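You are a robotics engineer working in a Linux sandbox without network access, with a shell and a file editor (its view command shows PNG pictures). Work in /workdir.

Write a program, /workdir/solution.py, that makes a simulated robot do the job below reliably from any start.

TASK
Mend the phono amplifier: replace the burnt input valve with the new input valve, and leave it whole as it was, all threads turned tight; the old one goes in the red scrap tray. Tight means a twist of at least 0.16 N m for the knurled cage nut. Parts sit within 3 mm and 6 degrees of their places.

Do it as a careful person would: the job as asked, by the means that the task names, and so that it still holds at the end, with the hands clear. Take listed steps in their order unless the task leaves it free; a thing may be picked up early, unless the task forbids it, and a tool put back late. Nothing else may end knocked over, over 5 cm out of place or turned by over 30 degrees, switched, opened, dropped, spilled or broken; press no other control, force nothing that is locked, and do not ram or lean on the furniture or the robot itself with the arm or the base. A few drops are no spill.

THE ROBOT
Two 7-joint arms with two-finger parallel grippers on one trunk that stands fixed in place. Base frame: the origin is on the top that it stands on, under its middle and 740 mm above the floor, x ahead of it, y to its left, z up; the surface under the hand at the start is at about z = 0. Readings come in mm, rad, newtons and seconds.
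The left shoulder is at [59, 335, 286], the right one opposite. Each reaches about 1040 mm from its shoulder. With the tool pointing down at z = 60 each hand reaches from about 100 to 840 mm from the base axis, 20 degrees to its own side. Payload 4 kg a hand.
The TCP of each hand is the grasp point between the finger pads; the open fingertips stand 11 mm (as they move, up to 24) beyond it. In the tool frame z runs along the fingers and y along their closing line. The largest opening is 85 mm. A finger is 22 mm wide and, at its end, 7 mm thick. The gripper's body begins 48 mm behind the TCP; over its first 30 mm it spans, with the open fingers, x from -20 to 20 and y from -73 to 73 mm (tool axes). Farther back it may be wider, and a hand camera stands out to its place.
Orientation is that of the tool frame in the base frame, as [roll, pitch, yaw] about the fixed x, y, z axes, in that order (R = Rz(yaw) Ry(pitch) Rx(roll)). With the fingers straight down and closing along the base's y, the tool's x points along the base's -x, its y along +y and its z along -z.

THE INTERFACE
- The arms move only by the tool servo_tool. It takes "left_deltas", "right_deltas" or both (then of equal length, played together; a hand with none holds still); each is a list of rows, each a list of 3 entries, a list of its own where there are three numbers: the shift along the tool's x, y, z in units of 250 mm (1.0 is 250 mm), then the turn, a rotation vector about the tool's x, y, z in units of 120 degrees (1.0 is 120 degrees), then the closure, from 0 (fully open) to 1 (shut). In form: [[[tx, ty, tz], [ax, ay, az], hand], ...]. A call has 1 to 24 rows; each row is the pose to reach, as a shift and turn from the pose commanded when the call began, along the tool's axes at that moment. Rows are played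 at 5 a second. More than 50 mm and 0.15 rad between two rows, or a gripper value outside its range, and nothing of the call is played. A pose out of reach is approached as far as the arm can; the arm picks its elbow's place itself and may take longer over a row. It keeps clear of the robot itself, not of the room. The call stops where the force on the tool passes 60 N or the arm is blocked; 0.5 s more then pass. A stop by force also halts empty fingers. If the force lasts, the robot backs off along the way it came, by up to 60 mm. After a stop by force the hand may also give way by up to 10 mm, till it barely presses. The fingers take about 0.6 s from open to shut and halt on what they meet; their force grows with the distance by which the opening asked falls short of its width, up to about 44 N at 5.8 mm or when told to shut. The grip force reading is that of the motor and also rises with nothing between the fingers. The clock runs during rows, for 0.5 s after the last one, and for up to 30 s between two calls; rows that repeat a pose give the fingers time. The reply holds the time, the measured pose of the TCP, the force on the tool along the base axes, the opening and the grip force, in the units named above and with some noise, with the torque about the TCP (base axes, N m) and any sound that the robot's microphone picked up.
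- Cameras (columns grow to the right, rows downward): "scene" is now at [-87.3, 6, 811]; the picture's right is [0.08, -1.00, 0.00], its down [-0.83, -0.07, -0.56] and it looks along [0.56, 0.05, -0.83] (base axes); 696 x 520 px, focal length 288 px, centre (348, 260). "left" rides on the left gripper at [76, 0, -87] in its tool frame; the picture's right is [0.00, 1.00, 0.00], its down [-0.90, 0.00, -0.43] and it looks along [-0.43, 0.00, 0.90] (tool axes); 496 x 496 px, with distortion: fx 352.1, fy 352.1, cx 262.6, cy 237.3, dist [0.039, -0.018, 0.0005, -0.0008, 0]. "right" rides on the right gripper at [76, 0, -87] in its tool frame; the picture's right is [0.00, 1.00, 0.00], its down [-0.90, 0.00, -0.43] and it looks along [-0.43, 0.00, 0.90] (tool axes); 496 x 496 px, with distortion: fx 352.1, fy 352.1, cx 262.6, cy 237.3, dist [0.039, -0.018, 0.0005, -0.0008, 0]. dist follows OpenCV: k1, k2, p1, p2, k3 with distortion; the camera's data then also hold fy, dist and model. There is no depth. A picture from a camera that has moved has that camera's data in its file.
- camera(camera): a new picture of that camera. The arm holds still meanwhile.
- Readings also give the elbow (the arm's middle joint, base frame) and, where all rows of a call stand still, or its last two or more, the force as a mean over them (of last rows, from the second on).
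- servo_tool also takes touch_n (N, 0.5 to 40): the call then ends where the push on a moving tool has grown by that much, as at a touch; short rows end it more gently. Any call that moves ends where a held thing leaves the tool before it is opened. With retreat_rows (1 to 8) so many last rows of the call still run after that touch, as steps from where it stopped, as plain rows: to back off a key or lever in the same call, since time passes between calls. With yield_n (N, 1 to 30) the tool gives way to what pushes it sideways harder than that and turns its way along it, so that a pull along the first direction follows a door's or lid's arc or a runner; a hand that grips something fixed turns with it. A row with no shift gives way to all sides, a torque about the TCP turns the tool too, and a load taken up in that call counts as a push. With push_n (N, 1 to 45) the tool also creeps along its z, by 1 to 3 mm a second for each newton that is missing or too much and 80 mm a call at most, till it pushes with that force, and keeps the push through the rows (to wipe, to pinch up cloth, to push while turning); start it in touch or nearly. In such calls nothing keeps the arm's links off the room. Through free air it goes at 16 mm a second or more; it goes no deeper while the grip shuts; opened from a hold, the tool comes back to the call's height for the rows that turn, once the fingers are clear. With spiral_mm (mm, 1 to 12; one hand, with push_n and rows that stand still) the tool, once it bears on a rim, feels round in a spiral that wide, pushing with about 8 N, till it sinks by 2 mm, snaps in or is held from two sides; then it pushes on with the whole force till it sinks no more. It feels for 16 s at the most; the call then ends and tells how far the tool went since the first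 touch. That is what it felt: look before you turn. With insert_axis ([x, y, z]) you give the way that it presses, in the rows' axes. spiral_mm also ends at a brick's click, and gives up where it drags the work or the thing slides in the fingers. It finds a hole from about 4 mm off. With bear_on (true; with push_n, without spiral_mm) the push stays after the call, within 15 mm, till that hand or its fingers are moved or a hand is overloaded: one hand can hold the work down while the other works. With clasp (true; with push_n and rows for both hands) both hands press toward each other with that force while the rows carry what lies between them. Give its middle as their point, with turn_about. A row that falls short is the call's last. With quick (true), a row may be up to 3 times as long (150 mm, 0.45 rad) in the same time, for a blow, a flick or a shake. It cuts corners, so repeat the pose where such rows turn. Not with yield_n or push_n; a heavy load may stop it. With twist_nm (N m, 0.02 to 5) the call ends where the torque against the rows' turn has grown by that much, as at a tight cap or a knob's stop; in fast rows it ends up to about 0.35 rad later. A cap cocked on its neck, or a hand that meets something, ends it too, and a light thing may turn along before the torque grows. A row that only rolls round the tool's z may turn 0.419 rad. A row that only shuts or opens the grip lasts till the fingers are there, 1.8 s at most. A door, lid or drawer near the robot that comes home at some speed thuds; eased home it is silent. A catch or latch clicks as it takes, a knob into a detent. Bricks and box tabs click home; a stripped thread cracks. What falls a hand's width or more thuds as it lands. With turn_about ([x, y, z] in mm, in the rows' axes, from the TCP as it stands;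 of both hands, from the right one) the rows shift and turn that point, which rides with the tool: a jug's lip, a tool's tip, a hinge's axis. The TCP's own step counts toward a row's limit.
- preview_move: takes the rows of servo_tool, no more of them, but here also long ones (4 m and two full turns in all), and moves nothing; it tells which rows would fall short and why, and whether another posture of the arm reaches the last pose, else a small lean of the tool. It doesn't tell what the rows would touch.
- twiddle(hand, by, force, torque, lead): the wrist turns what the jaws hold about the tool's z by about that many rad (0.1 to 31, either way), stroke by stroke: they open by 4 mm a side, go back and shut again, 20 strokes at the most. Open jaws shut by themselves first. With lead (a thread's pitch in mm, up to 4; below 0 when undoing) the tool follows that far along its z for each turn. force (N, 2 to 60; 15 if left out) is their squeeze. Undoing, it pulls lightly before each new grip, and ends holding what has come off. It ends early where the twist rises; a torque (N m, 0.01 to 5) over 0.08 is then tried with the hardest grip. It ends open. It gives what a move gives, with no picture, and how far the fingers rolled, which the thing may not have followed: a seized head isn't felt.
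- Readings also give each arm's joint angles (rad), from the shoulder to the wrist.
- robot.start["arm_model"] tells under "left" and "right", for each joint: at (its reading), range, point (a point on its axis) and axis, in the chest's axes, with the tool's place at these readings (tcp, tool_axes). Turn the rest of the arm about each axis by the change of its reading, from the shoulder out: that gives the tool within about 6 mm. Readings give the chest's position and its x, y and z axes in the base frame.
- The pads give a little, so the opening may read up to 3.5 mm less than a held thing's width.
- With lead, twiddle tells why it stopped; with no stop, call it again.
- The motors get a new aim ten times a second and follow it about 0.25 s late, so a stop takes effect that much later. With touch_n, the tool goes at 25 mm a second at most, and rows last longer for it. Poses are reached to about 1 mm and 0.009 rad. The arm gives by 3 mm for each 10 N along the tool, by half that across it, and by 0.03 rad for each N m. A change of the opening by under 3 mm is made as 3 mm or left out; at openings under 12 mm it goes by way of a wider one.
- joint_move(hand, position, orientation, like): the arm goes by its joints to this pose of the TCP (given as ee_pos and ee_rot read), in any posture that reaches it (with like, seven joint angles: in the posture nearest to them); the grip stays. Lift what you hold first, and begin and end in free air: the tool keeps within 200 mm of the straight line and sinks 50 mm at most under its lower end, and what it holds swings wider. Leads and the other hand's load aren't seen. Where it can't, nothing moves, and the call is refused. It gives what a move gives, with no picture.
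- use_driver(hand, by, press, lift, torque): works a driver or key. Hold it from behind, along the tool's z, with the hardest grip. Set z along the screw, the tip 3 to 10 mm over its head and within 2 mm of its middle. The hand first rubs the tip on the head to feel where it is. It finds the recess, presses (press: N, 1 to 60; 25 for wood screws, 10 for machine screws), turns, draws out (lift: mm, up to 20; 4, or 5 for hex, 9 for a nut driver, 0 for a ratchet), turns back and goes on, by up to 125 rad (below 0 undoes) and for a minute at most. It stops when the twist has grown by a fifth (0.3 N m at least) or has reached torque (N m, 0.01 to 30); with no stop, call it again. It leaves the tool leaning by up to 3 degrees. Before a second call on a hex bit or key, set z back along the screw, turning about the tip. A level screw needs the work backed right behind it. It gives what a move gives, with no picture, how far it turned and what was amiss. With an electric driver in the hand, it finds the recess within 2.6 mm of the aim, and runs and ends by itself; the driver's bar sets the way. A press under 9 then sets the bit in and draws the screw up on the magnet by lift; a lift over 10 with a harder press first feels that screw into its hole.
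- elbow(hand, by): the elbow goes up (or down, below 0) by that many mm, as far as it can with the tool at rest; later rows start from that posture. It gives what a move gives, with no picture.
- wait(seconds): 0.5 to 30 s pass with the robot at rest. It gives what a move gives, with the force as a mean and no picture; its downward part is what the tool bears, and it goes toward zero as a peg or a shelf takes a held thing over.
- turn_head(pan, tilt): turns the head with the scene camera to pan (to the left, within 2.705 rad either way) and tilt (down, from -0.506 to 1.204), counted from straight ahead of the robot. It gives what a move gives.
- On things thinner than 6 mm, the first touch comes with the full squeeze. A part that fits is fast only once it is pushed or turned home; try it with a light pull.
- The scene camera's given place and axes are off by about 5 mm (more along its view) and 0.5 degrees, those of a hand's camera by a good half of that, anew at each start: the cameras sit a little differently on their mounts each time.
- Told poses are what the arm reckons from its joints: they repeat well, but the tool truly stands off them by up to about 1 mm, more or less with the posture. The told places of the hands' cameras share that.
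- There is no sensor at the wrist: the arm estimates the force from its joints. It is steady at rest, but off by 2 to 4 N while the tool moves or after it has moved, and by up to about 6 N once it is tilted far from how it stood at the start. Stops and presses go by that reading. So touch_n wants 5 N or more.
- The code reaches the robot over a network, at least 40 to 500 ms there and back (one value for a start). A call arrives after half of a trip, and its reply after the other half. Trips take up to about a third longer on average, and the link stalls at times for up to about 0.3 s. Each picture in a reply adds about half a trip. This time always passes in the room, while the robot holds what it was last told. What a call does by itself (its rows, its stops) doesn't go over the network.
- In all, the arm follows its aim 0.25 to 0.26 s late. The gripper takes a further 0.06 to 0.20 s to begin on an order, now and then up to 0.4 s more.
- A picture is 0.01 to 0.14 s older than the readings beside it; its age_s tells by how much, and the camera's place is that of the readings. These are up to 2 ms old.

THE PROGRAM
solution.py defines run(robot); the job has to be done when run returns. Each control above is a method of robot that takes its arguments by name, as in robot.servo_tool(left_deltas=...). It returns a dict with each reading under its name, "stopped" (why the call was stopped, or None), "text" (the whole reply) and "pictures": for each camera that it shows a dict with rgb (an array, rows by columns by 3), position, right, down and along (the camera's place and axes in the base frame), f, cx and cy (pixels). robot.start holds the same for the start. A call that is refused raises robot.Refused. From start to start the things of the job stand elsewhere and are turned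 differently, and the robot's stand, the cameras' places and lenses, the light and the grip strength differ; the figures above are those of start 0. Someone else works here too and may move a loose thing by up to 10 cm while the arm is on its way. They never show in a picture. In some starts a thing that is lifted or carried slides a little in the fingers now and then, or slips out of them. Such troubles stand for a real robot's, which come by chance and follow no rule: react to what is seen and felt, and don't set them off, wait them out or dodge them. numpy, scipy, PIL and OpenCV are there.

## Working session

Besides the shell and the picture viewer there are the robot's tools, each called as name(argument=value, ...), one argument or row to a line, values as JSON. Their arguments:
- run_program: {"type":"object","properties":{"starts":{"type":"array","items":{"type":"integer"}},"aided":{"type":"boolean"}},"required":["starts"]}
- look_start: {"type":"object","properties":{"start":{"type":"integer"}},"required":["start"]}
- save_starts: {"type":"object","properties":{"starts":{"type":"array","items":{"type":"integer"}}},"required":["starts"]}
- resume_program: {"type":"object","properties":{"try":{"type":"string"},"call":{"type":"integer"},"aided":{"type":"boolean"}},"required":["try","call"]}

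Start 0 reads:
clock: 0.0
left_ee_pos: [423.6, 178.5, 327.2]
left_ee_rot: [-3.141, 0.0, -3.141]
left_force: [-0.2, 0.0, 0.0]
left_wrist_torque: [0.01, -0.03, 0.0]
left_width: 85.3
left_gripper_force: 0.0
left_joint angles: [-0.145, 0.272, -0.707, 1.545, 0.18, 1.389, 2.566]
left_elbow: [166.9, 353.3, 692.0]
right_ee_pos: [325.2, -188.2, 381.0]
right_ee_rot: [3.141, 0.0, -3.142]
right_force: [-0.1, 0.4, 0.4]
right_wrist_torque: [-0.06, -0.02, -0.01]
right_width: 85.3
right_gripper_force: 0.0
right_joint angles: [0.469, -0.031, -0.016, 1.653, -0.002, 1.52, 2.656]
right_elbow: [51.0, -340.9, 706.0]
chest position: [-0.1, 0.2, 285.9]
chest axes: [[1.0, -0.0002, 0.0], [0.0002, 1.0, 0.0], [0.0, 0.0, 1.0]]
head pan, tilt: [0.082, 0.979]
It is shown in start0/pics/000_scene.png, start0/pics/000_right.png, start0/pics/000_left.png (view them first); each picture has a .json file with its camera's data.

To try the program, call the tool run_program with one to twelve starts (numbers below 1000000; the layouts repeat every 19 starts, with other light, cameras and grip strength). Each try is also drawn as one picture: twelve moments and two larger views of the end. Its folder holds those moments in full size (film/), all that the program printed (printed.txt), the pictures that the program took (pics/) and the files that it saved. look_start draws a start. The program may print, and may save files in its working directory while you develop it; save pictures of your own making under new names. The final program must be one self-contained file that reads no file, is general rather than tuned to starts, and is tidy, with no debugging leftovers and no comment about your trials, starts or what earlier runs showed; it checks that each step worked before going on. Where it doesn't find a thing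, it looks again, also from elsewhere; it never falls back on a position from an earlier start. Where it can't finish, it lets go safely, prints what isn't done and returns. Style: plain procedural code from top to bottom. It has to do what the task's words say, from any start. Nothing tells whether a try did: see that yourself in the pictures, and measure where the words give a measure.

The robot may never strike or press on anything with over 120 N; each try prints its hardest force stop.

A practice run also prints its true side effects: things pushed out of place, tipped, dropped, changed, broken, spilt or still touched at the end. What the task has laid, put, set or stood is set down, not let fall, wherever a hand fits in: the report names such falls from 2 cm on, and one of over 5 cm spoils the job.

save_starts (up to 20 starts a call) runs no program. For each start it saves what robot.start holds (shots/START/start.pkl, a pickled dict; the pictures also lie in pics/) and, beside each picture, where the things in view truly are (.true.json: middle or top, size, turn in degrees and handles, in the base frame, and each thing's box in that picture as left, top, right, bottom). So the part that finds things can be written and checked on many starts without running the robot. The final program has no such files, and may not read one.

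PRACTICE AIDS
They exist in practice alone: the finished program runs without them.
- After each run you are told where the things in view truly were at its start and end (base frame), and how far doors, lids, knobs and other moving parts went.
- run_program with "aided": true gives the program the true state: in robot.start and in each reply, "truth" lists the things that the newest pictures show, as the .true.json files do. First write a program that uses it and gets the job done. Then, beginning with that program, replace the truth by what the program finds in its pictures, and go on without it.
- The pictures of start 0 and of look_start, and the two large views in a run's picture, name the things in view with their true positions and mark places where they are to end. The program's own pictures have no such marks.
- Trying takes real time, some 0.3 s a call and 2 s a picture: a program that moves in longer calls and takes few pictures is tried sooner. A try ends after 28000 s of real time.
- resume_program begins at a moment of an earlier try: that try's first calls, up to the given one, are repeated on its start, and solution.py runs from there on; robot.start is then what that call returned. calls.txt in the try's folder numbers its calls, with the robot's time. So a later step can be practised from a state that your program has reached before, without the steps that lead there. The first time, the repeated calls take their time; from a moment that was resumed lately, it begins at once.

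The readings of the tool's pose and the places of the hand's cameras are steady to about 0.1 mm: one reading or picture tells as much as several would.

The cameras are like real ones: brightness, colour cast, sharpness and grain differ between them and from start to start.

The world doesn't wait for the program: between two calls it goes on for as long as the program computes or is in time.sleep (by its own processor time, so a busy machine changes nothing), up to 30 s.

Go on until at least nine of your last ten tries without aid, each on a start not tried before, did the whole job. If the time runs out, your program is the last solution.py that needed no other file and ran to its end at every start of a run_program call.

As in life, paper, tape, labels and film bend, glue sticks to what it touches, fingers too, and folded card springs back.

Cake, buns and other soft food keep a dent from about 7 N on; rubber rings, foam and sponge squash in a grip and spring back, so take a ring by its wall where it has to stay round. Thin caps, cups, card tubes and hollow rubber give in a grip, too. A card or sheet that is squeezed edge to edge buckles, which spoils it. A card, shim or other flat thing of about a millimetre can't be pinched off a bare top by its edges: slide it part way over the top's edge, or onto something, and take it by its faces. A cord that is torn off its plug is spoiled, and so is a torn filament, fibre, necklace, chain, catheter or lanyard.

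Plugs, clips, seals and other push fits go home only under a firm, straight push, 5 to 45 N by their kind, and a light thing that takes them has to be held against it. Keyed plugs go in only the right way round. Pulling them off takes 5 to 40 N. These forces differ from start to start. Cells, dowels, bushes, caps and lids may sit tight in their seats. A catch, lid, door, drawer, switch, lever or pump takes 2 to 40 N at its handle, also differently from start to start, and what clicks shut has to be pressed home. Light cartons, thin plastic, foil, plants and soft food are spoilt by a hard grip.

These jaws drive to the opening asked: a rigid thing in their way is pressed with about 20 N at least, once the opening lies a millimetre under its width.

```bash
cd /workdir; ls -laR . | head -50; cat start0/pics/*.json; nproc; free -g; python3 -V; pip list 2>/dev/null
```

```text
.:
total 16
drwxr-xr-x  4 agent agent 4096 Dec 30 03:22 .
drwxr-xr-x 22 root  root  4096 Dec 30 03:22 ..
drwxr-xr-x  2 agent agent 4096 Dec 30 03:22 pics
drwxr-xr-x  3 agent agent 4096 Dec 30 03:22 start0

./pics:
total 8
drwxr-xr-x 2 agent agent 4096 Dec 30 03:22 .
drwxr-xr-x 4 agent agent 4096 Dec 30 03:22 ..

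./start0:
total 12
drwxr-xr-x 3 agent agent 4096 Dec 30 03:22 .
drwxr-xr-x 4 agent agent 4096 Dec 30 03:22 ..
drwxr-xr-x 2 agent agent 4096 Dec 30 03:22 pics

./start0/pics:
total 1240
drwxr-xr-x 2 agent agent   4096 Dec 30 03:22 .
drwxr-xr-x 3 agent agent   4096 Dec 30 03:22 ..
-rw-r--r-- 1 agent agent    271 Jan  1  1970 000_left.json
-rw-r--r-- 1 agent agent 376886 Jan  1  1970 000_left.png
-rw-r--r-- 1 agent agent    269 Jan  1  1970 000_right.json
-rw-r--r-- 1 agent agent 313101 Jan  1  1970 000_right.png
-rw-r--r-- 1 agent agent    193 Jan  1  1970 000_scene.json
-rw-r--r-- 1 agent agent 551830 Jan  1  1970 000_scene.png
{"position": [346.8, 177.9, 414.1], "right": [-0.0003, 1.0, -0.0004], "down": [0.9024, 0.0005, 0.4307], "along": [0.4307, -0.0002, -0.9025], "f": 352.1, "cx": 262.6, "cy": 237.3, "fy": 352.1, "dist": [0.039, -0.018, 0.0005, -0.0008, 0], "model": "radial", "age_s": 0.023}{"position": [248.5, -188.0, 468.0], "right": [-0.0012, 1.0, 0.0003], "down": [0.9028, 0.001, 0.4299], "along": [0.4299, 0.0008, -0.9028], "f": 352.1, "cx": 262.6, "cy": 237.3, "fy": 352.1, "dist": [0.039, -0.018, 0.0005, -0.0008, 0], "model": "radial", "age_s": 0.034}{"position": [-87.3, 6.0, 811.0], "right": [0.0816, -0.9967, 0.0], "down": [-0.8275, -0.0678, -0.5574], "along": [0.5556, 0.0455, -0.8302], "f": 288.3, "cx": 348.0, "cy": 260.0, "age_s": 0.044}2
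               total        used        free      shared  buff/cache   available
Mem:               3           0           3           0           0           3
Swap:              0           0           0
Python 3.13.15
```

View /workdir/start0/pics/000_scene.png

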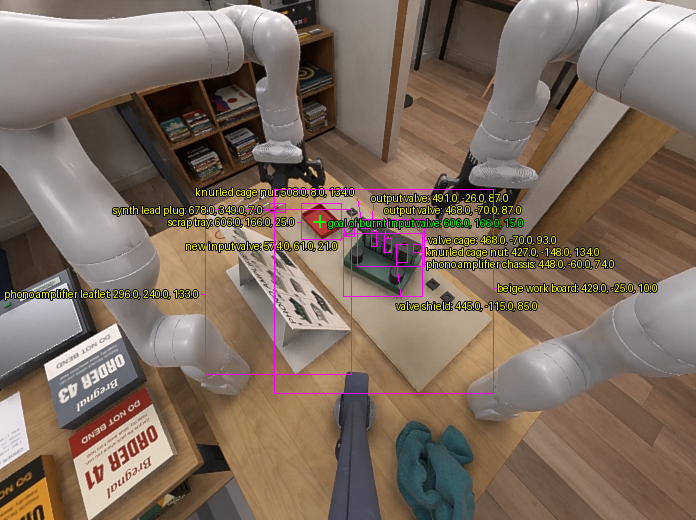

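View /workdir/start0/pics/000_right.png

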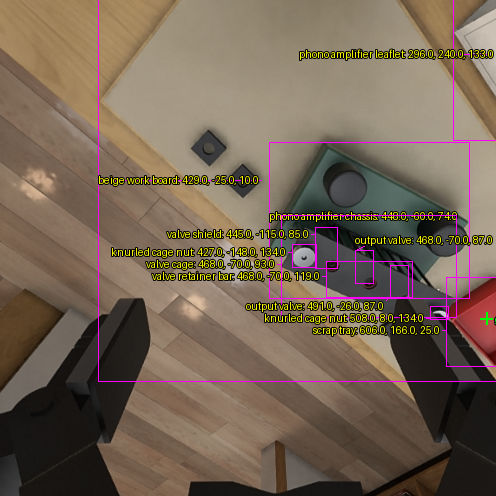

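View /workdir/start0/pics/000_left.png

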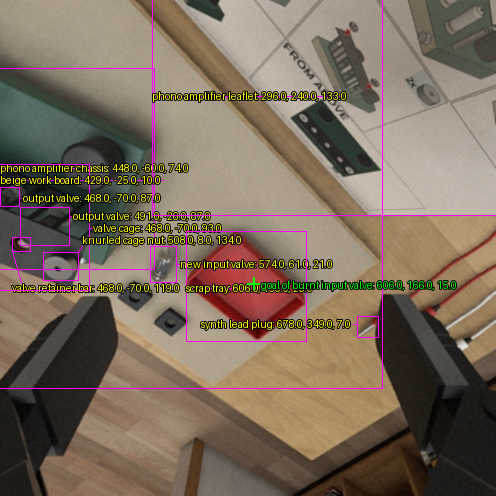

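save_starts(
  starts=[0,1,2,3,4,5,6,7,8,9,10,11,12,13,14,15,16,17,18],
)

```text
shots/0: start.pkl, pics/000_scene.true.json, pics/000_right.true.json, pics/000_left.true.json
shots/1: start.pkl, pics/000_scene.true.json, pics/000_right.true.json, pics/000_left.true.json
shots/2: start.pkl, pics/000_scene.true.json, pics/000_right.true.json, pics/000_left.true.json
shots/3: start.pkl, pics/000_scene.true.json, pics/000_right.true.json, pics/000_left.true.json
shots/4: start.pkl, pics/000_scene.true.json, pics/000_right.true.json, pics/000_left.true.json
shots/5: start.pkl, pics/000_scene.true.json, pics/000_right.true.json, pics/000_left.true.json
shots/6: start.pkl, pics/000_scene.true.json, pics/000_right.true.json, pics/000_left.true.json
shots/7: start.pkl, pics/000_scene.true.json, pics/000_right.true.json, pics/000_left.true.json
shots/8: start.pkl, pics/000_scene.true.json, pics/000_right.true.json, pics/000_left.true.json
shots/9: start.pkl, pics/000_scene.true.json, pics/000_right.true.json, pics/000_left.true.json
shots/10: start.pkl, pics/000_scene.true.json, pics/000_right.true.json, pics/000_left.true.json
shots/11: start.pkl, pics/000_scene.true.json, pics/000_right.true.json, pics/000_left.true.json
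shots/12: start.pkl, pics/000_scene.true.json, pics/000_right.true.json, pics/000_left.true.json
shots/13: start.pkl, pics/000_scene.true.json, pics/000_right.true.json, pics/000_left.true.json
shots/14: start.pkl, pics/000_scene.true.json, pics/000_right.true.json, pics/000_left.true.json
shots/15: start.pkl, pics/000_scene.true.json, pics/000_right.true.json, pics/000_left.true.json
shots/16: start.pkl, pics/000_scene.true.json, pics/000_right.true.json, pics/000_left.true.json
shots/17: start.pkl, pics/000_scene.true.json, pics/000_right.true.json, pics/000_left.true.json
shots/18: start.pkl, pics/000_scene.true.json, pics/000_right.true.json, pics/000_left.true.json
```

```bash
cd /workdir; ls -R shots/0; for f in shots/0/pics/*.true.json; do echo $f; cat $f; echo; done; python3 -c "
import pickle
d=pickle.load(open('shots/0/start.pkl','rb'))
for k,v in d.items():
    if k!='pictures': print(k,':',v)
print({k:(v if k!='rgb' else v.shape) for k,v in d['pictures']['left'].items()})
"; python3 -c "
import numpy, scipy, cv2, PIL; print(numpy.__version__, scipy.__version__, cv2.__version__, PIL.__version__)
try:
  import matplotlib; print('mpl')
except Exception as e: print(e)"
```

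```text
shots/0:
pics
start.pkl

shots/0/pics:
000_left.json
000_left.png
000_left.true.json
000_right.json
000_right.png
000_right.true.json
000_scene.json
000_scene.png
000_scene.true.json
shots/0/pics/000_left.true.json
{"time_s": 0.0, "things": [{"name": "phono amplifier chassis", "centre": [448.0, -60.0, 74.0], "size": [210.0, 162.0, 126.0], "yaw": 63.0, "tilt": 0, "foot_top_z": [11.0, 137.0], "box": [-1, 68, 154, 269]}, {"name": "valve retainer bar", "centre": [468.0, -70.0, 119.0], "size": [196.0, 26.0, 12.0], "yaw": 63.0, "tilt": 0, "foot_top_z": [113.0, 125.0], "box": [12, 237, 30, 251]}, {"name": "valve cage", "centre": [468.0, -70.0, 93.0], "size": [200.0, 54.0, 69.0], "yaw": 63.0, "tilt": 0, "foot_top_z": [59.0, 128.0], "box": [-1, 164, 89, 290]}, {"name": "output valve", "centre": [468.0, -70.0, 87.0], "size": [21.0, 20.0, 64.0], "yaw": 63.0, "tilt": 0, "foot_top_z": [55.0, 118.0], "box": [0, 187, 19, 206]}, {"name": "output valve", "centre": [491.0, -26.0, 87.0], "size": [21.0, 20.0, 64.0], "yaw": 63.0, "tilt": 0, "foot_top_z": [55.0, 118.0], "box": [20, 207, 69, 245]}, {"name": "new input valve", "centre": [574.0, 61.0, 21.0], "size": [21.0, 20.0, 52.0], "yaw": 63.0, "tilt": 92, "foot_top_z": [8.0, 34.0], "box": [150, 246, 176, 282]}, {"name": "valve shield", "centre": [445.0, -115.0, 85.0], "size": [30.0, 30.0, 64.0], "yaw": 63.0, "tilt": 0, "foot_top_z": [53.0, 117.0]}, {"name": "knurled cage nut", "centre": [427.0, -148.0, 134.0], "size": [24.0, 24.0, 12.0], "yaw": 63.0, "tilt": 0, "foot_top_z": [128.0, 140.0]}, {"name": "knurled cage nut", "centre": [508.0, 8.0, 134.0], "size": [24.0, 24.0, 12.0], "yaw": 63.0, "tilt": 0, "foot_top_z": [128.0, 140.0], "box": [43, 252, 78, 280]}, {"name": "red scrap tray", "top": [606.0, 166.0, 15.0], "size": [120.0, 80.0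], "yaw": 44.0}, {"name": "phono amplifier leaflet", "centre": [296.0, 240.0, 133.0], "size": [420.0, 193.0, 265.0], "yaw": 44.0, "tilt": 0, "foot_top_z": [0.0, 265.0], "box": [152, -26, 526, 215]}, {"name": "scrap tray", "centre": [606.0, 166.0, 25.0], "size": [130.0, 90.0, 28.0], "yaw": 44.0, "tilt": 0, "foot_top_z": [11.0, 39.0], "box": [186, 231, 306, 341]}, {"name": "beige work board", "centre": [429.0, -25.0, 10.0], "size": [720.0, 320.0, 20.0], "yaw": 44.0, "tilt": 0, "foot_top_z": [0.0, 20.0], "box": [-2, -27, 382, 388]}, {"name": "synth lead plug", "centre": [678.0, 349.0, 7.0], "size": [14.0, 14.0, 68.0], "yaw": 45.0, "tilt": 90, "foot_top_z": [0.0, 14.0], "box": [357, 316, 378, 337]}]}
shots/0/pics/000_right.true.json
{"time_s": 0.0, "things": [{"name": "phono amplifier chassis", "centre": [448.0, -60.0, 74.0], "size": [210.0, 162.0, 126.0], "yaw": 63.0, "tilt": 0, "foot_top_z": [11.0, 137.0], "box": [269, 142, 469, 298]}, {"name": "valve retainer bar", "centre": [468.0, -70.0, 119.0], "size": [196.0, 26.0, 12.0], "yaw": 63.0, "tilt": 0, "foot_top_z": [113.0, 125.0], "box": [326, 261, 412, 297]}, {"name": "valve cage", "centre": [468.0, -70.0, 93.0], "size": [200.0, 54.0, 69.0], "yaw": 63.0, "tilt": 0, "foot_top_z": [59.0, 128.0], "box": [281, 215, 456, 317]}, {"name": "output valve", "centre": [468.0, -70.0, 87.0], "size": [21.0, 20.0, 64.0], "yaw": 63.0, "tilt": 0, "foot_top_z": [55.0, 118.0], "box": [355, 250, 373, 283]}, {"name": "output valve", "centre": [491.0, -26.0, 87.0], "size": [21.0, 20.0, 64.0], "yaw": 63.0, "tilt": 0, "foot_top_z": [55.0, 118.0], "box": [390, 265, 408, 297]}, {"name": "new input valve", "centre": [574.0, 61.0, 21.0], "size": [21.0, 20.0, 52.0], "yaw": 63.0, "tilt": 92, "foot_top_z": [8.0, 34.0]}, {"name": "valve shield", "centre":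 [445.0, -115.0, 85.0], "size": [30.0, 30.0, 64.0], "yaw": 63.0, "tilt": 0, "foot_top_z": [53.0, 117.0], "box": [315, 227, 337, 268]}, {"name": "knurled cage nut", "centre": [427.0, -148.0, 134.0], "size": [24.0, 24.0, 12.0], "yaw": 63.0, "tilt": 0, "foot_top_z": [128.0, 140.0], "box": [292, 244, 316, 267]}, {"name": "knurled cage nut", "centre": [508.0, 8.0, 134.0], "size": [24.0, 24.0, 12.0], "yaw": 63.0, "tilt": 0, "foot_top_z": [128.0, 140.0], "box": [430, 306, 448, 319]}, {"name": "red scrap tray", "top": [606.0, 166.0, 15.0], "size": [120.0, 80.0], "yaw": 44.0}, {"name": "phono amplifier leaflet", "centre": [296.0, 240.0, 133.0], "size": [420.0, 193.0, 265.0], "yaw": 44.0, "tilt": 0, "foot_top_z": [0.0, 265.0], "box": [453, -26, 526, 140]}, {"name": "scrap tray", "centre": [606.0, 166.0, 25.0], "size": [130.0, 90.0, 28.0], "yaw": 44.0, "tilt": 0, "foot_top_z": [11.0, 39.0], "box": [446, 277, 525, 366]}, {"name": "beige work board", "centre": [429.0, -25.0, 10.0], "size": [720.0, 320.0, 20.0], "yaw": 44.0, "tilt": 0, "foot_top_z": [0.0, 20.0], "box": [98, -26, 526, 381]}, {"name": "synth lead plug", "centre": [678.0, 349.0, 7.0], "size": [14.0, 14.0, 68.0], "yaw": 45.0, "tilt": 90, "foot_top_z": [0.0, 14.0]}]}
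shots/0/pics/000_scene.true.json
{"time_s": 0.0, "things": [{"name": "phono amplifier chassis", "centre": [448.0, -60.0, 74.0], "size": [210.0, 162.0, 126.0], "yaw": 63.0, "tilt": 0, "foot_top_z": [11.0, 137.0], "box": [343, 233, 422, 296]}, {"name": "valve retainer bar", "centre": [468.0, -70.0, 119.0], "size": [196.0, 26.0, 12.0], "yaw": 63.0, "tilt": 0, "foot_top_z": [113.0, 125.0]}, {"name": "valve cage", "centre": [468.0, -70.0, 93.0], "size": [200.0, 54.0, 69.0], "yaw": 63.0, "tilt": 0, "foot_top_z": [59.0, 128.0], "box": [357, 219, 424, 266]}, {"name": "output valve", "centre": [468.0, -70.0, 87.0], "size": [21.0, 20.0, 64.0], "yaw": 63.0, "tilt": 0, "foot_top_z": [55.0, 118.0], "box": [384, 238, 391, 252]}, {"name": "output valve", "centre": [491.0, -26.0, 87.0], "size": [21.0, 20.0, 64.0], "yaw": 63.0, "tilt": 0, "foot_top_z": [55.0, 118.0], "box": [371, 231, 376, 246]}, {"name": "new input valve", "centre": [574.0, 61.0, 21.0], "size": [21.0, 20.0, 52.0], "yaw": 63.0, "tilt": 92, "foot_top_z": [8.0, 34.0], "box": [344, 225, 354, 236]}, {"name": "valve shield", "centre": [445.0, -115.0, 85.0], "size": [30.0, 30.0, 64.0], "yaw": 63.0, "tilt": 0, "foot_top_z": [53.0, 117.0], "box": [396, 244, 407, 262]}, {"name": "knurled cage nut", "centre": [427.0, -148.0, 134.0], "size": [24.0, 24.0, 12.0], "yaw": 63.0, "tilt": 0, "foot_top_z": [128.0, 140.0], "box": [413, 244, 421, 252]}, {"name": "knurled cage nut", "centre": [508.0, 8.0, 134.0], "size": [24.0, 24.0, 12.0], "yaw": 63.0, "tilt": 0, "foot_top_z": [128.0, 140.0], "box": [361, 220, 369, 228]}, {"name": "red scrap tray", "top": [606.0, 166.0, 15.0], "size": [120.0, 80.0], "yaw": 44.0}, {"name": "phono amplifier leaflet", "centre": [296.0, 240.0, 133.0], "size": [420.0, 193.0, 265.0], "yaw": 44.0, "tilt": 0, "foot_top_z":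 [0.0, 265.0], "box": [205, 209, 351, 374]}, {"name": "scrap tray", "centre": [606.0, 166.0, 25.0], "size": [130.0, 90.0, 28.0], "yaw": 44.0, "tilt": 0, "foot_top_z": [11.0, 39.0], "box": [301, 203, 341, 239]}, {"name": "beige work board", "centre": [429.0, -25.0, 10.0], "size": [720.0, 320.0, 20.0], "yaw": 44.0, "tilt": 0, "foot_top_z": [0.0, 20.0], "box": [274, 189, 493, 393]}, {"name": "synth lead plug", "centre": [678.0, 349.0, 7.0], "size": [14.0, 14.0, 68.0], "yaw": 45.0, "tilt": 90, "foot_top_z": [0.0, 14.0], "box": [269, 203, 285, 212]}]}
stopped : None
text : clock: 0.0
left_ee_pos: [423.6, 178.5, 327.2]
left_ee_rot: [-3.141, 0.0, -3.141]
left_force: [-0.2, 0.0, 0.0]
left_wrist_torque: [0.01, -0.03, 0.0]
left_width: 85.3
left_gripper_force: 0.0
left_joint angles: [-0.145, 0.272, -0.707, 1.545, 0.18, 1.389, 2.566]
left_elbow: [166.9, 353.3, 692.0]
right_ee_pos: [325.2, -188.2, 381.0]
right_ee_rot: [3.141, 0.0, -3.142]
right_force: [-0.1, 0.4, 0.4]
right_wrist_torque: [-0.06, -0.02, -0.01]
right_width: 85.3
right_gripper_force: 0.0
right_joint angles: [0.469, -0.031, -0.016, 1.653, -0.002, 1.52, 2.656]
right_elbow: [51.0, -340.9, 706.0]
chest position: [-0.1, 0.2, 285.9]
chest axes: [[1.0, -0.0002, 0.0], [0.0002, 1.0, 0.0], [0.0, 0.0, 1.0]]
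head pan, tilt: [0.082, 0.979]
clock : 0.0
left_ee_pos : [423.6, 178.5, 327.2]
left_ee_rot : [-3.141, 0.0, -3.141]
left_force : [-0.2, 0.0, 0.0]
left_wrist_torque : [0.01, -0.03, 0.0]
left_width : 85.3
left_gripper_force : 0.0
left_joint angles : [-0.145, 0.272, -0.707, 1.545, 0.18, 1.389, 2.566]
left_elbow : [166.9, 353.3, 692.0]
right_ee_pos : [325.2, -188.2, 381.0]
right_ee_rot : [3.141, 0.0, -3.142]
right_force : [-0.1, 0.4, 0.4]
right_wrist_torque : [-0.06, -0.02, -0.01]
right_width : 85.3
right_gripper_force : 0.0
right_joint angles : [0.469, -0.031, -0.016, 1.653, -0.002, 1.52, 2.656]
right_elbow : [51.0, -340.9, 706.0]
chest position : [-0.1, 0.2, 285.9]
chest axes : [[1.0, -0.0002, 0.0], [0.0002, 1.0, 0.0], [0.0, 0.0, 1.0]]
head pan, tilt : [0.082, 0.979]
arm_model : {'left': {'at': [-0.14469, 0.27314, -0.70651, 1.54479, 0.17907, 1.38911, 2.56633], 'range': [[-3.05433, 3.05433], [-2.19911, 2.19911], [-3.05433, 3.05433], [0.03491, 2.53073], [-3.05433, 3.05433], [-2.04204, 2.04204], [-3.05433, 3.05433]], 'point': [[60.0, 330.0, -128.3], [59.2, 335.3, 0.0], [114.5, 349.8, 202.6], [167.4, 352.6, 406.3], [336.1, 235.6, 369.9], [423.4, 178.7, 350.8], [423.4, 178.5, 183.4]], 'axis': [[0.0, 0.0, -1.0], [-0.1441, 0.9896, 0.0], [0.2669, 0.0389, 0.9629], [0.5089, 0.8428, -0.1751], [0.8251, -0.5356, -0.1801], [0.5445, 0.8388, 0.0001], [0.0006, -0.0002, -1.0]], 'slides': [False, False, False, False, False, False, False], 'tcp': [423.5, 178.5, 41.3], 'tool_axes': [[-1.0, 0.0006, -0.0006], [0.0006, 1.0, -0.0002], [0.0006, -0.0002, -1.0]]}, 'right': {'at': [0.46949, -0.03054, -0.01606, 1.65195, -0.00087, 1.52036, 2.65657], 'range': [[-3.05433, 3.05433], [-2.19911, 2.19911], [-3.05433, 3.05433], [0.03491, 2.53073], [-3.05433, 3.05433], [-2.04204, 2.04204], [-3.05433, 3.05433]],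 'point': [[60.0, -330.0, -128.3], [62.4, -334.8, 0.0], [59.6, -343.4, 210.3], [50.9, -340.7, 420.6], [232.0, -237.9, 410.0], [325.5, -188.4, 404.7], [325.4, -188.2, 237.2]], 'axis': [[0.0, 0.0, 1.0], [-0.4524, 0.8918, 0.0], [0.0273, 0.0138, -0.9995], [-0.4667, 0.8844, -0.0005], [-0.8833, -0.466, 0.0506], [-0.4666, 0.8845, 0.0004], [0.0003, -0.0003, 1.0]], 'slides': [False, False, False, False, False, False, False], 'tcp': [325.3, -188.1, 95.2], 'tool_axes': [[-1.0, -0.0005, 0.0003], [-0.0005, 1.0, 0.0003], [-0.0003, 0.0003, -1.0]]}}
{'position': array([346.8, 177.9, 414.1]), 'right': array([-3.e-04,  1.e+00, -4.e-04]), 'down': array([9.024e-01, 5.000e-04, 4.307e-01]), 'along': array([ 4.307e-01, -2.000e-04, -9.025e-01]), 'f': 352.1, 'cx': 262.6, 'cy': 237.3, 'fy': 352.1, 'dist': array([ 0.039 , -0.018 ,  0.0005, -0.0008,  0.    ]), 'model': 'radial', 'age_s': 0.023, 'rgb': (496, 496, 3)}
2.3.5 1.16.1 4.12.0 12.3.0
No module named 'matplotlib'
```

```bash
cd /workdir; cat > summ.py <<'E'
import json,pickle,glob
for s in range(19):
    d=pickle.load(open(f'shots/{s}/start.pkl','rb'))
    print('==',s,d['left_ee_pos'],d['right_ee_pos'],d['head pan, tilt'],d['chest position'], d['pictures']['scene']['position'],d['pictures']['scene']['f'],d['pictures']['scene']['rgb'].shape, d['pictures']['left']['f'],d['pictures']['left']['rgb'].shape)
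    seen=[]
    for c in ['scene','left','right']:
        for t in json.load(open(f'shots/{s}/pics/000_{c}.true.json'))['things']:
            k=(t['name'],tuple(t.get('centre',t.get('top'))))
            if k in seen: continue
            seen.append(k)
            print('   ',t['name'],k[1],t['size'],t['yaw'],t.get('tilt'),t.get('foot_top_z'))
E
python3 summ.py | head -170
python3 -c "
from PIL import Image
for g in range(5):
    W=Image.new('RGB',(696+992,520*4))
    for i in range(4):
        s=g*4+i
        if s>18: break
        W.paste(Image.open(f'shots/{s}/pics/000_scene.png'),(0,520*i))
        W.paste(Image.open(f'shots/{s}/pics/000_left.png'),(696,520*i))
        W.paste(Image.open(f'shots/{s}/pics/000_right.png'),(696+496,520*i))
    W.save(f'/tmp/m{g}.png')
"
```

```text
== 0 [423.6, 178.5, 327.2] [325.2, -188.2, 381.0] [0.082, 0.979] [-0.1, 0.2, 285.9] [-87.3   6.  811. ] 288.3 (520, 696, 3) 352.1 (496, 496, 3)
    phono amplifier chassis (448.0, -60.0, 74.0) [210.0, 162.0, 126.0] 63.0 0 [11.0, 137.0]
    valve retainer bar (468.0, -70.0, 119.0) [196.0, 26.0, 12.0] 63.0 0 [113.0, 125.0]
    valve cage (468.0, -70.0, 93.0) [200.0, 54.0, 69.0] 63.0 0 [59.0, 128.0]
    output valve (468.0, -70.0, 87.0) [21.0, 20.0, 64.0] 63.0 0 [55.0, 118.0]
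    output valve (491.0, -26.0, 87.0) [21.0, 20.0, 64.0] 63.0 0 [55.0, 118.0]
    new input valve (574.0, 61.0, 21.0) [21.0, 20.0, 52.0] 63.0 92 [8.0, 34.0]
    valve shield (445.0, -115.0, 85.0) [30.0, 30.0, 64.0] 63.0 0 [53.0, 117.0]
    knurled cage nut (427.0, -148.0, 134.0) [24.0, 24.0, 12.0] 63.0 0 [128.0, 140.0]
    knurled cage nut (508.0, 8.0, 134.0) [24.0, 24.0, 12.0] 63.0 0 [128.0, 140.0]
    red scrap tray (606.0, 166.0, 15.0) [120.0, 80.0] 44.0 None None
    phono amplifier leaflet (296.0, 240.0, 133.0) [420.0, 193.0, 265.0] 44.0 0 [0.0, 265.0]
    scrap tray (606.0, 166.0, 25.0) [130.0, 90.0, 28.0] 44.0 0 [11.0, 39.0]
    beige work board (429.0, -25.0, 10.0) [720.0, 320.0, 20.0] 44.0 0 [0.0, 20.0]
    synth lead plug (678.0, 349.0, 7.0) [14.0, 14.0, 68.0] 45.0 90 [0.0, 14.0]
== 1 [344.2, 151.3, 391.3] [410.3, -207.3, 385.0] [0.29, 1.038] [0.1, 0.0, 286.0] [-93.8  19.7 807. ] 352.8 (520, 696, 3) 352.1 (496, 496, 3)
    phono amplifier chassis (460.0, -13.0, 74.0) [210.0, 162.0, 126.0] 52.0 0 [11.0, 137.0]
    valve retainer bar (478.0, -27.0, 119.0) [196.0, 26.0, 12.0] 52.0 0 [113.0, 125.0]
    valve cage (478.0, -27.0, 93.0) [200.0, 54.0, 69.0] 52.0 0 [59.0, 128.0]
    output valve (477.0, -27.0, 87.0) [21.0, 20.0, 64.0] 52.0 0 [55.0, 118.0]
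    output valve (508.0, 12.0, 87.0) [21.0, 20.0, 64.0] 52.0 0 [55.0, 118.0]
    new input valve (305.0, -73.0, 21.0) [21.0, 20.0, 52.0] -163.0 92 [8.0, 34.0]
    valve shield (447.0, -66.0, 85.0) [30.0, 30.0, 64.0] 52.0 0 [53.0, 117.0]
    knurled cage nut (423.0, -96.0, 134.0) [24.0, 24.0, 12.0] 52.0 0 [128.0, 140.0]
    knurled cage nut (532.0, 42.0, 134.0) [24.0, 24.0, 12.0] 52.0 0 [128.0, 140.0]
    burnt input valve (447.0, -66.0, 81.0) [21.0, 20.0, 52.0] 52.0 0 [55.0, 107.0]
    red scrap tray (599.0, 173.0, 15.0) [120.0, 80.0] 44.0 None None
    phono amplifier leaflet (273.0, 266.0, 133.0) [420.0, 193.0, 265.0] 51.0 0 [0.0, 265.0]
    beige work board (422.0, -18.0, 10.0) [720.0, 320.0, 20.0] 44.0 0 [0.0, 20.0]
== 2 [456.1, 58.4, 372.5] [373.9, -334.8, 372.3] [-0.225, 1.066] [-0.2, 0.0, 285.7] [-94.6 -14.9 805. ] 274.0 (520, 696, 3) 352.1 (496, 496, 3)
    phono amplifier chassis (301.0, -133.0, 74.0) [210.0, 162.0, 126.0] 8.0 0 [11.0, 137.0]
    valve retainer bar (304.0, -155.0, 119.0) [196.0, 26.0, 12.0] 8.0 0 [113.0, 125.0]
    valve cage (304.0, -155.0, 93.0) [200.0, 54.0, 69.0] 8.0 0 [59.0, 128.0]
    output valve (304.0, -155.0, 87.0) [21.0, 20.0, 64.0] 8.0 0 [55.0, 118.0]
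    output valve (354.0, -148.0, 87.0) [21.0, 20.0, 64.0] 8.0 0 [55.0, 118.0]
    new input valve (501.0, -75.0, 21.0) [21.0, 20.0, 52.0] 173.0 92 [8.0, 34.0]
    valve shield (255.0, -162.0, 85.0) [30.0, 30.0, 64.0] 8.0 0 [53.0, 117.0]
    knurled cage nut (217.0, -168.0, 134.0) [24.0, 24.0, 12.0] 8.0 0 [128.0, 140.0]
    knurled cage nut (391.0, -142.0, 134.0) [24.0, 24.0, 12.0] 8.0 0 [128.0, 140.0]
    burnt input valve (255.0, -162.0, 81.0) [21.0, 20.0, 52.0] 8.0 0 [55.0, 107.0]
    red scrap tray (611.0, 173.0, 15.0) [120.0, 80.0] 46.0 None None
    beige work board (440.0, -23.0, 10.0) [720.0, 320.0, 20.0] 46.0 0 [0.0, 20.0]
    scrap tray (611.0, 173.0, 25.0) [130.0, 90.0, 28.0] 46.0 0 [11.0, 39.0]
    phono amplifier leaflet (200.0, 203.0, 133.0) [420.0, 193.0, 265.0] 48.0 0 [0.0, 265.0]
== 3 [319.9, 197.7, 410.0] [370.0, -69.2, 351.1] [0.412, 1.061] [0.1, 0.1, 285.9] [-98.2  26.9 805.3] 320.3 (520, 696, 3) 352.1 (496, 496, 3)
    phono amplifier chassis (526.0, 36.0, 74.0) [210.0, 162.0, 126.0] 89.0 0 [11.0, 137.0]
    valve retainer bar (548.0, 35.0, 119.0) [196.0, 26.0, 12.0] 89.0 0 [113.0, 125.0]
    valve cage (548.0, 35.0, 93.0) [200.0, 54.0, 69.0] 89.0 0 [59.0, 128.0]
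    output valve (548.0, 35.0, 87.0) [21.0, 20.0, 64.0] 89.0 0 [55.0, 118.0]
    output valve (549.0, 85.0, 87.0) [21.0, 20.0, 64.0] 89.0 0 [55.0, 118.0]
    new input valve (570.0, 198.0, 21.0) [21.0, 20.0, 52.0] -60.0 92 [8.0, 34.0]
    valve shield (547.0, -15.0, 85.0) [30.0, 30.0, 64.0] 89.0 0 [53.0, 117.0]
    knurled cage nut (546.0, -53.0, 134.0) [24.0, 24.0, 12.0] 89.0 0 [128.0, 140.0]
    knurled cage nut (549.0, 123.0, 134.0) [24.0, 24.0, 12.0] 89.0 0 [128.0, 140.0]
    red scrap tray (515.0, 346.0, 15.0) [120.0, 80.0] 90.0 None None
    phono amplifier leaflet (219.0, -6.0, 133.0) [420.0, 193.0, 265.0] 88.0 0 [0.0, 265.0]
    beige work board (530.0, 86.0, 10.0) [720.0, 320.0, 20.0] 90.0 0 [0.0, 20.0]
== 4 [369.3, 72.3, 345.1] [331.5, -176.2, 423.1] [0.049, 1.011] [-0.0, 0.0, 285.8] [-89.2   3.5 808.8] 357.6 (520, 696, 3) 352.1 (496, 496, 3)
    phono amplifier chassis (458.0, -110.0, 74.0) [210.0, 162.0, 126.0] 165.0 0 [11.0, 137.0]
    valve retainer bar (464.0, -89.0, 119.0) [196.0, 26.0, 12.0] 165.0 0 [113.0, 125.0]
    valve cage (464.0, -89.0, 93.0) [200.0, 54.0, 69.0] 165.0 0 [59.0, 128.0]
    output valve (464.0, -89.0, 87.0) [21.0, 20.0, 64.0] 165.0 0 [55.0, 118.0]
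    output valve (416.0, -77.0, 87.0) [21.0, 20.0, 64.0] 165.0 0 [55.0, 118.0]
    new input valve (544.0, 15.0, 21.0) [21.0, 20.0, 52.0] 42.0 92 [8.0, 34.0]
    valve shield (512.0, -102.0, 85.0) [30.0, 30.0, 64.0] 165.0 0 [53.0, 117.0]
    knurled cage nut (549.0, -111.0, 134.0) [24.0, 24.0, 12.0] 165.0 0 [128.0, 140.0]
    knurled cage nut (379.0, -67.0, 134.0) [24.0, 24.0, 12.0] 165.0 0 [128.0, 140.0]
    red scrap tray (220.0, 158.0, 15.0) [120.0, 80.0] 134.0 None None
    beige work board (413.0, -17.0, 10.0) [720.0, 320.0, 20.0] 134.0 0 [0.0, 20.0]
    scrap tray (220.0, 158.0, 25.0) [130.0, 90.0, 28.0] 134.0 0 [11.0, 39.0]
    phono amplifier leaflet (185.0, -208.0, 133.0) [420.0, 193.0, 265.0] 130.0 0 [0.0, 265.0]
== 5 [543.0, -7.1, 332.1] [499.1, -335.6, 332.0] [-0.115, 1.037] [-0.0, -0.0, 285.7] [-91.3  -7.9 807. ] 308.4 (520, 696, 3) 352.1 (496, 496, 3)
    phono amplifier chassis (305.0, -158.0, 74.0) [210.0, 162.0, 126.0] 37.0 0 [11.0, 137.0]
    valve cage (318.0, -176.0, 93.0) [200.0, 54.0, 69.0] 37.0 0 [59.0, 128.0]
    output valve (358.0, -145.0, 87.0) [21.0, 20.0, 64.0] 37.0 0 [55.0, 118.0]
    new input valve (428.0, 42.0, 21.0) [21.0, 20.0, 52.0] 120.0 92 [8.0, 34.0]
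    valve shield (278.0, -206.0, 85.0) [30.0, 30.0, 64.0] 37.0 0 [53.0, 117.0]
    knurled cage nut (248.0, -229.0, 134.0) [24.0, 24.0, 12.0] 37.0 0 [128.0, 140.0]
    knurled cage nut (388.0, -122.0, 134.0) [24.0, 24.0, 12.0] 37.0 0 [128.0, 140.0]
    red scrap tray (590.0, 164.0, 15.0) [120.0, 80.0] 44.0 None None
    beige work board (414.0, -28.0, 10.0) [720.0, 320.0, 20.0] 44.0 0 [0.0, 20.0]
    scrap tray (590.0, 164.0, 25.0) [130.0, 90.0, 28.0] 44.0 0 [11.0, 39.0]
== 6 [358.8, 112.7, 404.9] [351.9, -134.1, 419.8] [-0.08, 0.962] [-0.0, 0.2, 285.9] [-86.2  -5.9 812.4] 281.0 (520, 696, 3) 352.1 (496, 496, 3)
    phono amplifier chassis (451.0, -45.0, 74.0) [210.0, 162.0, 126.0] 45.0 0 [11.0, 137.0]
    valve retainer bar (466.0, -61.0, 119.0) [196.0, 26.0, 12.0] 45.0 0 [113.0, 125.0]
    valve cage (466.0, -61.0, 93.0) [200.0, 54.0, 69.0] 45.0 0 [59.0, 128.0]
    output valve (466.0, -61.0, 87.0) [21.0, 20.0, 64.0] 45.0 0 [55.0, 118.0]
    output valve (502.0, -26.0, 87.0) [21.0, 20.0, 64.0] 45.0 0 [55.0, 118.0]
    new input valve (660.0, 135.0, 21.0) [21.0, 20.0, 52.0] 64.0 92 [8.0, 34.0]
    valve shield (431.0, -96.0, 85.0) [30.0, 30.0, 64.0] 45.0 0 [53.0, 117.0]
    knurled cage nut (403.0, -123.0, 134.0) [24.0, 24.0, 12.0] 45.0 0 [128.0, 140.0]
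    knurled cage nut (529.0, 1.0, 134.0) [24.0, 24.0, 12.0] 45.0 0 [128.0, 140.0]
    burnt input valve (431.0, -96.0, 81.0) [21.0, 20.0, 52.0] 45.0 0 [55.0, 107.0]
    red scrap tray (600.0, 191.0, 15.0) [120.0, 80.0] 45.0 None None
    phono amplifier leaflet (228.0, 215.0, 133.0) [420.0, 193.0, 265.0] 45.0 0 [0.0, 265.0]
    beige work board (428.0, -5.0, 10.0) [720.0, 320.0, 20.0] 45.0 0 [0.0, 20.0]
== 7 [365.1, 90.9, 372.4] [499.9, -442.9, 324.7] [-0.134, 1.019] [0.1, 0.1, 285.7] [-90.2  -9.4 808.3] 325.6 (520, 696, 3) 352.1 (496, 496, 3)
    phono amplifier chassis (356.0, -115.0, 74.0) [210.0, 162.0, 126.0] 2.0 0 [11.0, 137.0]
    valve retainer bar (356.0, -137.0, 119.0) [196.0, 26.0, 12.0] 2.0 0 [113.0, 125.0]
    valve cage (356.0, -137.0, 93.0) [200.0, 54.0, 69.0] 2.0 0 [59.0, 128.0]
    output valve (356.0, -137.0, 87.0) [21.0, 20.0, 64.0] 2.0 0 [55.0, 118.0]
    output valve (406.0, -136.0, 87.0) [21.0, 20.0, 64.0] 2.0 0 [55.0, 118.0]
    new input valve (502.0, 4.0, 21.0) [21.0, 20.0, 52.0] -23.0 92 [8.0, 34.0]
    valve shield (306.0, -138.0, 85.0) [30.0, 30.0, 64.0] 2.0 0 [53.0, 117.0]
    knurled cage nut (268.0, -140.0, 134.0) [24.0, 24.0, 12.0] 2.0 0 [128.0, 140.0]
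    knurled cage nut (444.0, -135.0, 134.0) [24.0, 24.0, 12.0] 2.0 0 [128.0, 140.0]
    red scrap tray (595.0, 156.0, 15.0) [120.0, 80.0] 44.0 None None
    phono amplifier leaflet (306.0, 270.0, 133.0) [420.0, 193.0, 265.0] 43.0 0 [0.0, 265.0]
    beige work board (417.0, -35.0, 10.0) [720.0, 320.0, 20.0] 44.0 0 [0.0, 20.0]
    scrap tray (595.0, 156.0, 25.0) [130.0, 90.0, 28.0] 44.0 0 [11.0, 39.0]
== 8 [454.8, 67.0, 379.5] [312.1, -210.2, 406.8] [-0.199, 1.105] [-0.0, -0.1, 285.9] [-96.9 -12.7 802.5] 348.3 (520, 696, 3) 352.1 (496, 496, 3)
    phono amplifier chassis (294.0, -135.0, 74.0) [210.0, 162.0, 126.0] 69.0 0 [11.0, 137.0]
    valve retainer bar (315.0, -143.0, 119.0) [196.0, 26.0, 12.0] 69.0 0 [113.0, 125.0]
    valve cage (315.0, -143.0, 93.0) [200.0, 54.0, 69.0] 69.0 0 [59.0, 128.0]
    output valve (315.0, -143.0, 87.0) [21.0, 20.0, 64.0] 69.0 0 [55.0, 118.0]
    output valve (333.0, -96.0, 87.0) [21.0, 20.0, 64.0] 69.0 0 [55.0, 118.0]
    new input valve (656.0, 142.0, 21.0) [21.0, 20.0, 52.0] 137.0 90 [7.0, 35.0]
    valve shield (297.0, -189.0, 85.0) [30.0, 30.0, 64.0] 69.0 0 [53.0, 117.0]
    knurled cage nut (283.0, -225.0, 134.0) [24.0, 24.0, 12.0] 69.0 0 [128.0, 140.0]
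    knurled cage nut (346.0, -61.0, 134.0) [24.0, 24.0, 12.0] 69.0 0 [128.0, 140.0]
    burnt input valve (297.0, -189.0, 81.0) [21.0, 20.0, 52.0] 69.0 0 [55.0, 107.0]
    red scrap tray (602.0, 186.0, 15.0) [120.0, 80.0] 46.0 None None
    beige work board (433.0, -12.0, 10.0) [720.0, 320.0, 20.0] 46.0 0 [0.0, 20.0]
    phono amplifier leaflet (236.0, 219.0, 133.0) [420.0, 193.0, 265.0] 48.0 0 [0.0, 265.0]
    scrap tray (602.0, 186.0, 25.0) [130.0, 90.0, 28.0] 46.0 0 [11.0, 39.0]
== 9 [416.8, 194.7, 328.7] [350.0, -138.0, 398.7] [-0.07, 0.808] [0.0, -0.2, 286.0] [-77.5  -5.7 824.5] 330.5 (520, 696, 3) 352.1 (496, 496, 3)
    phono amplifier chassis (565.0, 0.0, 74.0) [210.0, 162.0, 126.0] 73.0 0 [11.0, 137.0]
    valve retainer bar (587.0, -6.0, 119.0) [196.0, 26.0, 12.0] 73.0 0 [113.0, 125.0]
    valve cage (587.0, -6.0, 93.0) [200.0, 54.0, 69.0] 73.0 0 [59.0, 128.0]
    output valve (586.0, -6.0, 87.0) [21.0, 20.0, 64.0] 73.0 0 [55.0, 118.0]
    output valve (601.0, 42.0, 87.0) [21.0, 20.0, 64.0] 73.0 0 [55.0, 118.0]
    new input valve (597.0, 329.0, 21.0) [21.0, 20.0, 52.0] 88.0 92 [8.0, 34.0]
    valve shield (572.0, -54.0, 85.0) [30.0, 30.0, 64.0] 73.0 0 [53.0, 117.0]
    knurled cage nut (561.0, -90.0, 134.0) [24.0, 24.0, 12.0] 73.0 0 [128.0, 140.0]
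    knurled cage nut (612.0, 78.0, 134.0) [24.0, 24.0, 12.0] 73.0 0 [128.0, 140.0]
    red scrap tray (499.0, 319.0, 15.0) [120.0, 80.0] 92.0 None None
    scrap tray (499.0, 319.0, 25.0) [130.0, 90.0, 28.0] 92.0 0 [11.0, 39.0]
    beige work board (521.0, 60.0, 10.0) [720.0, 320.0, 20.0] 92.0 0 [0.0, 20.0]
    phono amplifier leaflet (203.0, -10.0, 133.0) [420.0, 193.0, 265.0] 90.0 0 [0.0, 265.0]
== 10 [337.1, 166.8, 397.3] [349.2, -140.4, 424.1] [0.204, 1.058] [0.1, -0.1, 285.8] [-93.7  13.7 805.5] 264.4 (520, 696, 3) 352.1 (496, 496, 3)
    phono amplifier chassis (424.0, -26.0, 74.0) [210.0, 162.0, 126.0] 156.0 0 [11.0, 137.0]
    valve retainer bar (433.0, -6.0, 119.0) [196.0, 26.0, 12.0] 156.0 0 [113.0, 125.0]
    valve cage (433.0, -6.0, 93.0) [200.0, 54.0, 69.0] 156.0 0 [59.0, 128.0]
    output valve (432.0, -6.0, 87.0) [21.0, 20.0, 64.0] 156.0 0 [55.0, 118.0]
    output valve (387.0, 15.0, 87.0) [21.0, 20.0, 64.0] 156.0 0 [55.0, 118.0]
    new input valve (356.0, 216.0, 21.0) [21.0, 20.0, 52.0] 156.0 92 [8.0, 34.0]
    valve shield (478.0, -26.0, 85.0) [30.0, 30.0, 64.0] 156.0 0 [53.0, 117.0]
    knurled cage nut (513.0, -41.0, 134.0) [24.0, 24.0, 12.0] 156.0 0 [128.0, 140.0]
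    knurled cage nut (352.0, 30.0, 134.0) [24.0, 24.0, 12.0] 156.0 0 [128.0, 140.0]
    red scrap tray (164.0, 179.0, 15.0) [120.0, 80.0] 136.0 None None
    phono amplifier leaflet (225.0, -250.0, 133.0) [420.0, 193.0, 265.0] 135.0 0 [0.0, 265.0]
    scrap tray (164.0, 179.0, 25.0) [130.0, 90.0, 28.0] 136.0 0 [11.0, 39.0]
    beige work board (363.0, 10.0, 10.0) [720.0, 320.0, 20.0] 136.0 0 [0.0, 20.0]
== 11 [339.9, 160.6, 411.7] [440.1, -133.2, 339.3] [0.351, 1.021] [0.0, 0.1, 285.8] [-94.1  24.1 808. ] 349.3 (520, 696, 3) 352.1 (496, 496, 3)
    phono amplifier chassis (510.0, 11.0, 74.0) [210.0, 162.0, 126.0] 103.0 0 [11.0, 137.0]
    valve retainer bar (532.0, 16.0, 119.0) [196.0, 26.0, 12.0] 103.0 0 [113.0, 125.0]
    valve cage (532.0, 16.0, 93.0) [200.0, 54.0, 69.0] 103.0 0 [59.0, 128.0]
    output valve (532.0, 16.0, 87.0) [21.0, 20.0, 64.0] 103.0 0 [55.0, 118.0]
    output valve (520.0, 65.0, 87.0) [21.0, 20.0, 64.0] 103.0 0 [55.0, 118.0]
    new input valve (673.0, 278.0, 21.0) [21.0, 20.0, 52.0] 125.0 92 [8.0, 34.0]
    valve shield (543.0, -33.0, 85.0) [30.0, 30.0, 64.0] 103.0 0 [53.0, 117.0]
    knurled cage nut (552.0, -70.0, 134.0) [24.0, 24.0, 12.0] 103.0 0 [128.0, 140.0]
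    knurled cage nut (511.0, 102.0, 134.0) [24.0, 24.0, 12.0] 103.0 0 [128.0, 140.0]
    red scrap tray (502.0, 294.0, 15.0) [120.0, 80.0] 90.0 None None
    phono amplifier leaflet (197.0, 5.0, 133.0) [420.0, 193.0, 265.0] 90.0 0 [0.0, 265.0]
    beige work board (515.0, 33.0, 10.0) [720.0, 320.0, 20.0] 90.0 0 [0.0, 20.0]
    scrap tray (502.0, 294.0, 25.0) [130.0, 90.0, 28.0] 90.0 0 [11.0, 39.0]Traceback (most recent call last):
  File "/workdir/summ.py", line 11, in <module>
    print('   ',t['name'],k[1],t['size'],t['yaw'],t.get('tilt'),t.get('foot_top_z'))
                               ~^^^^^^^^
KeyError: 'size'
```

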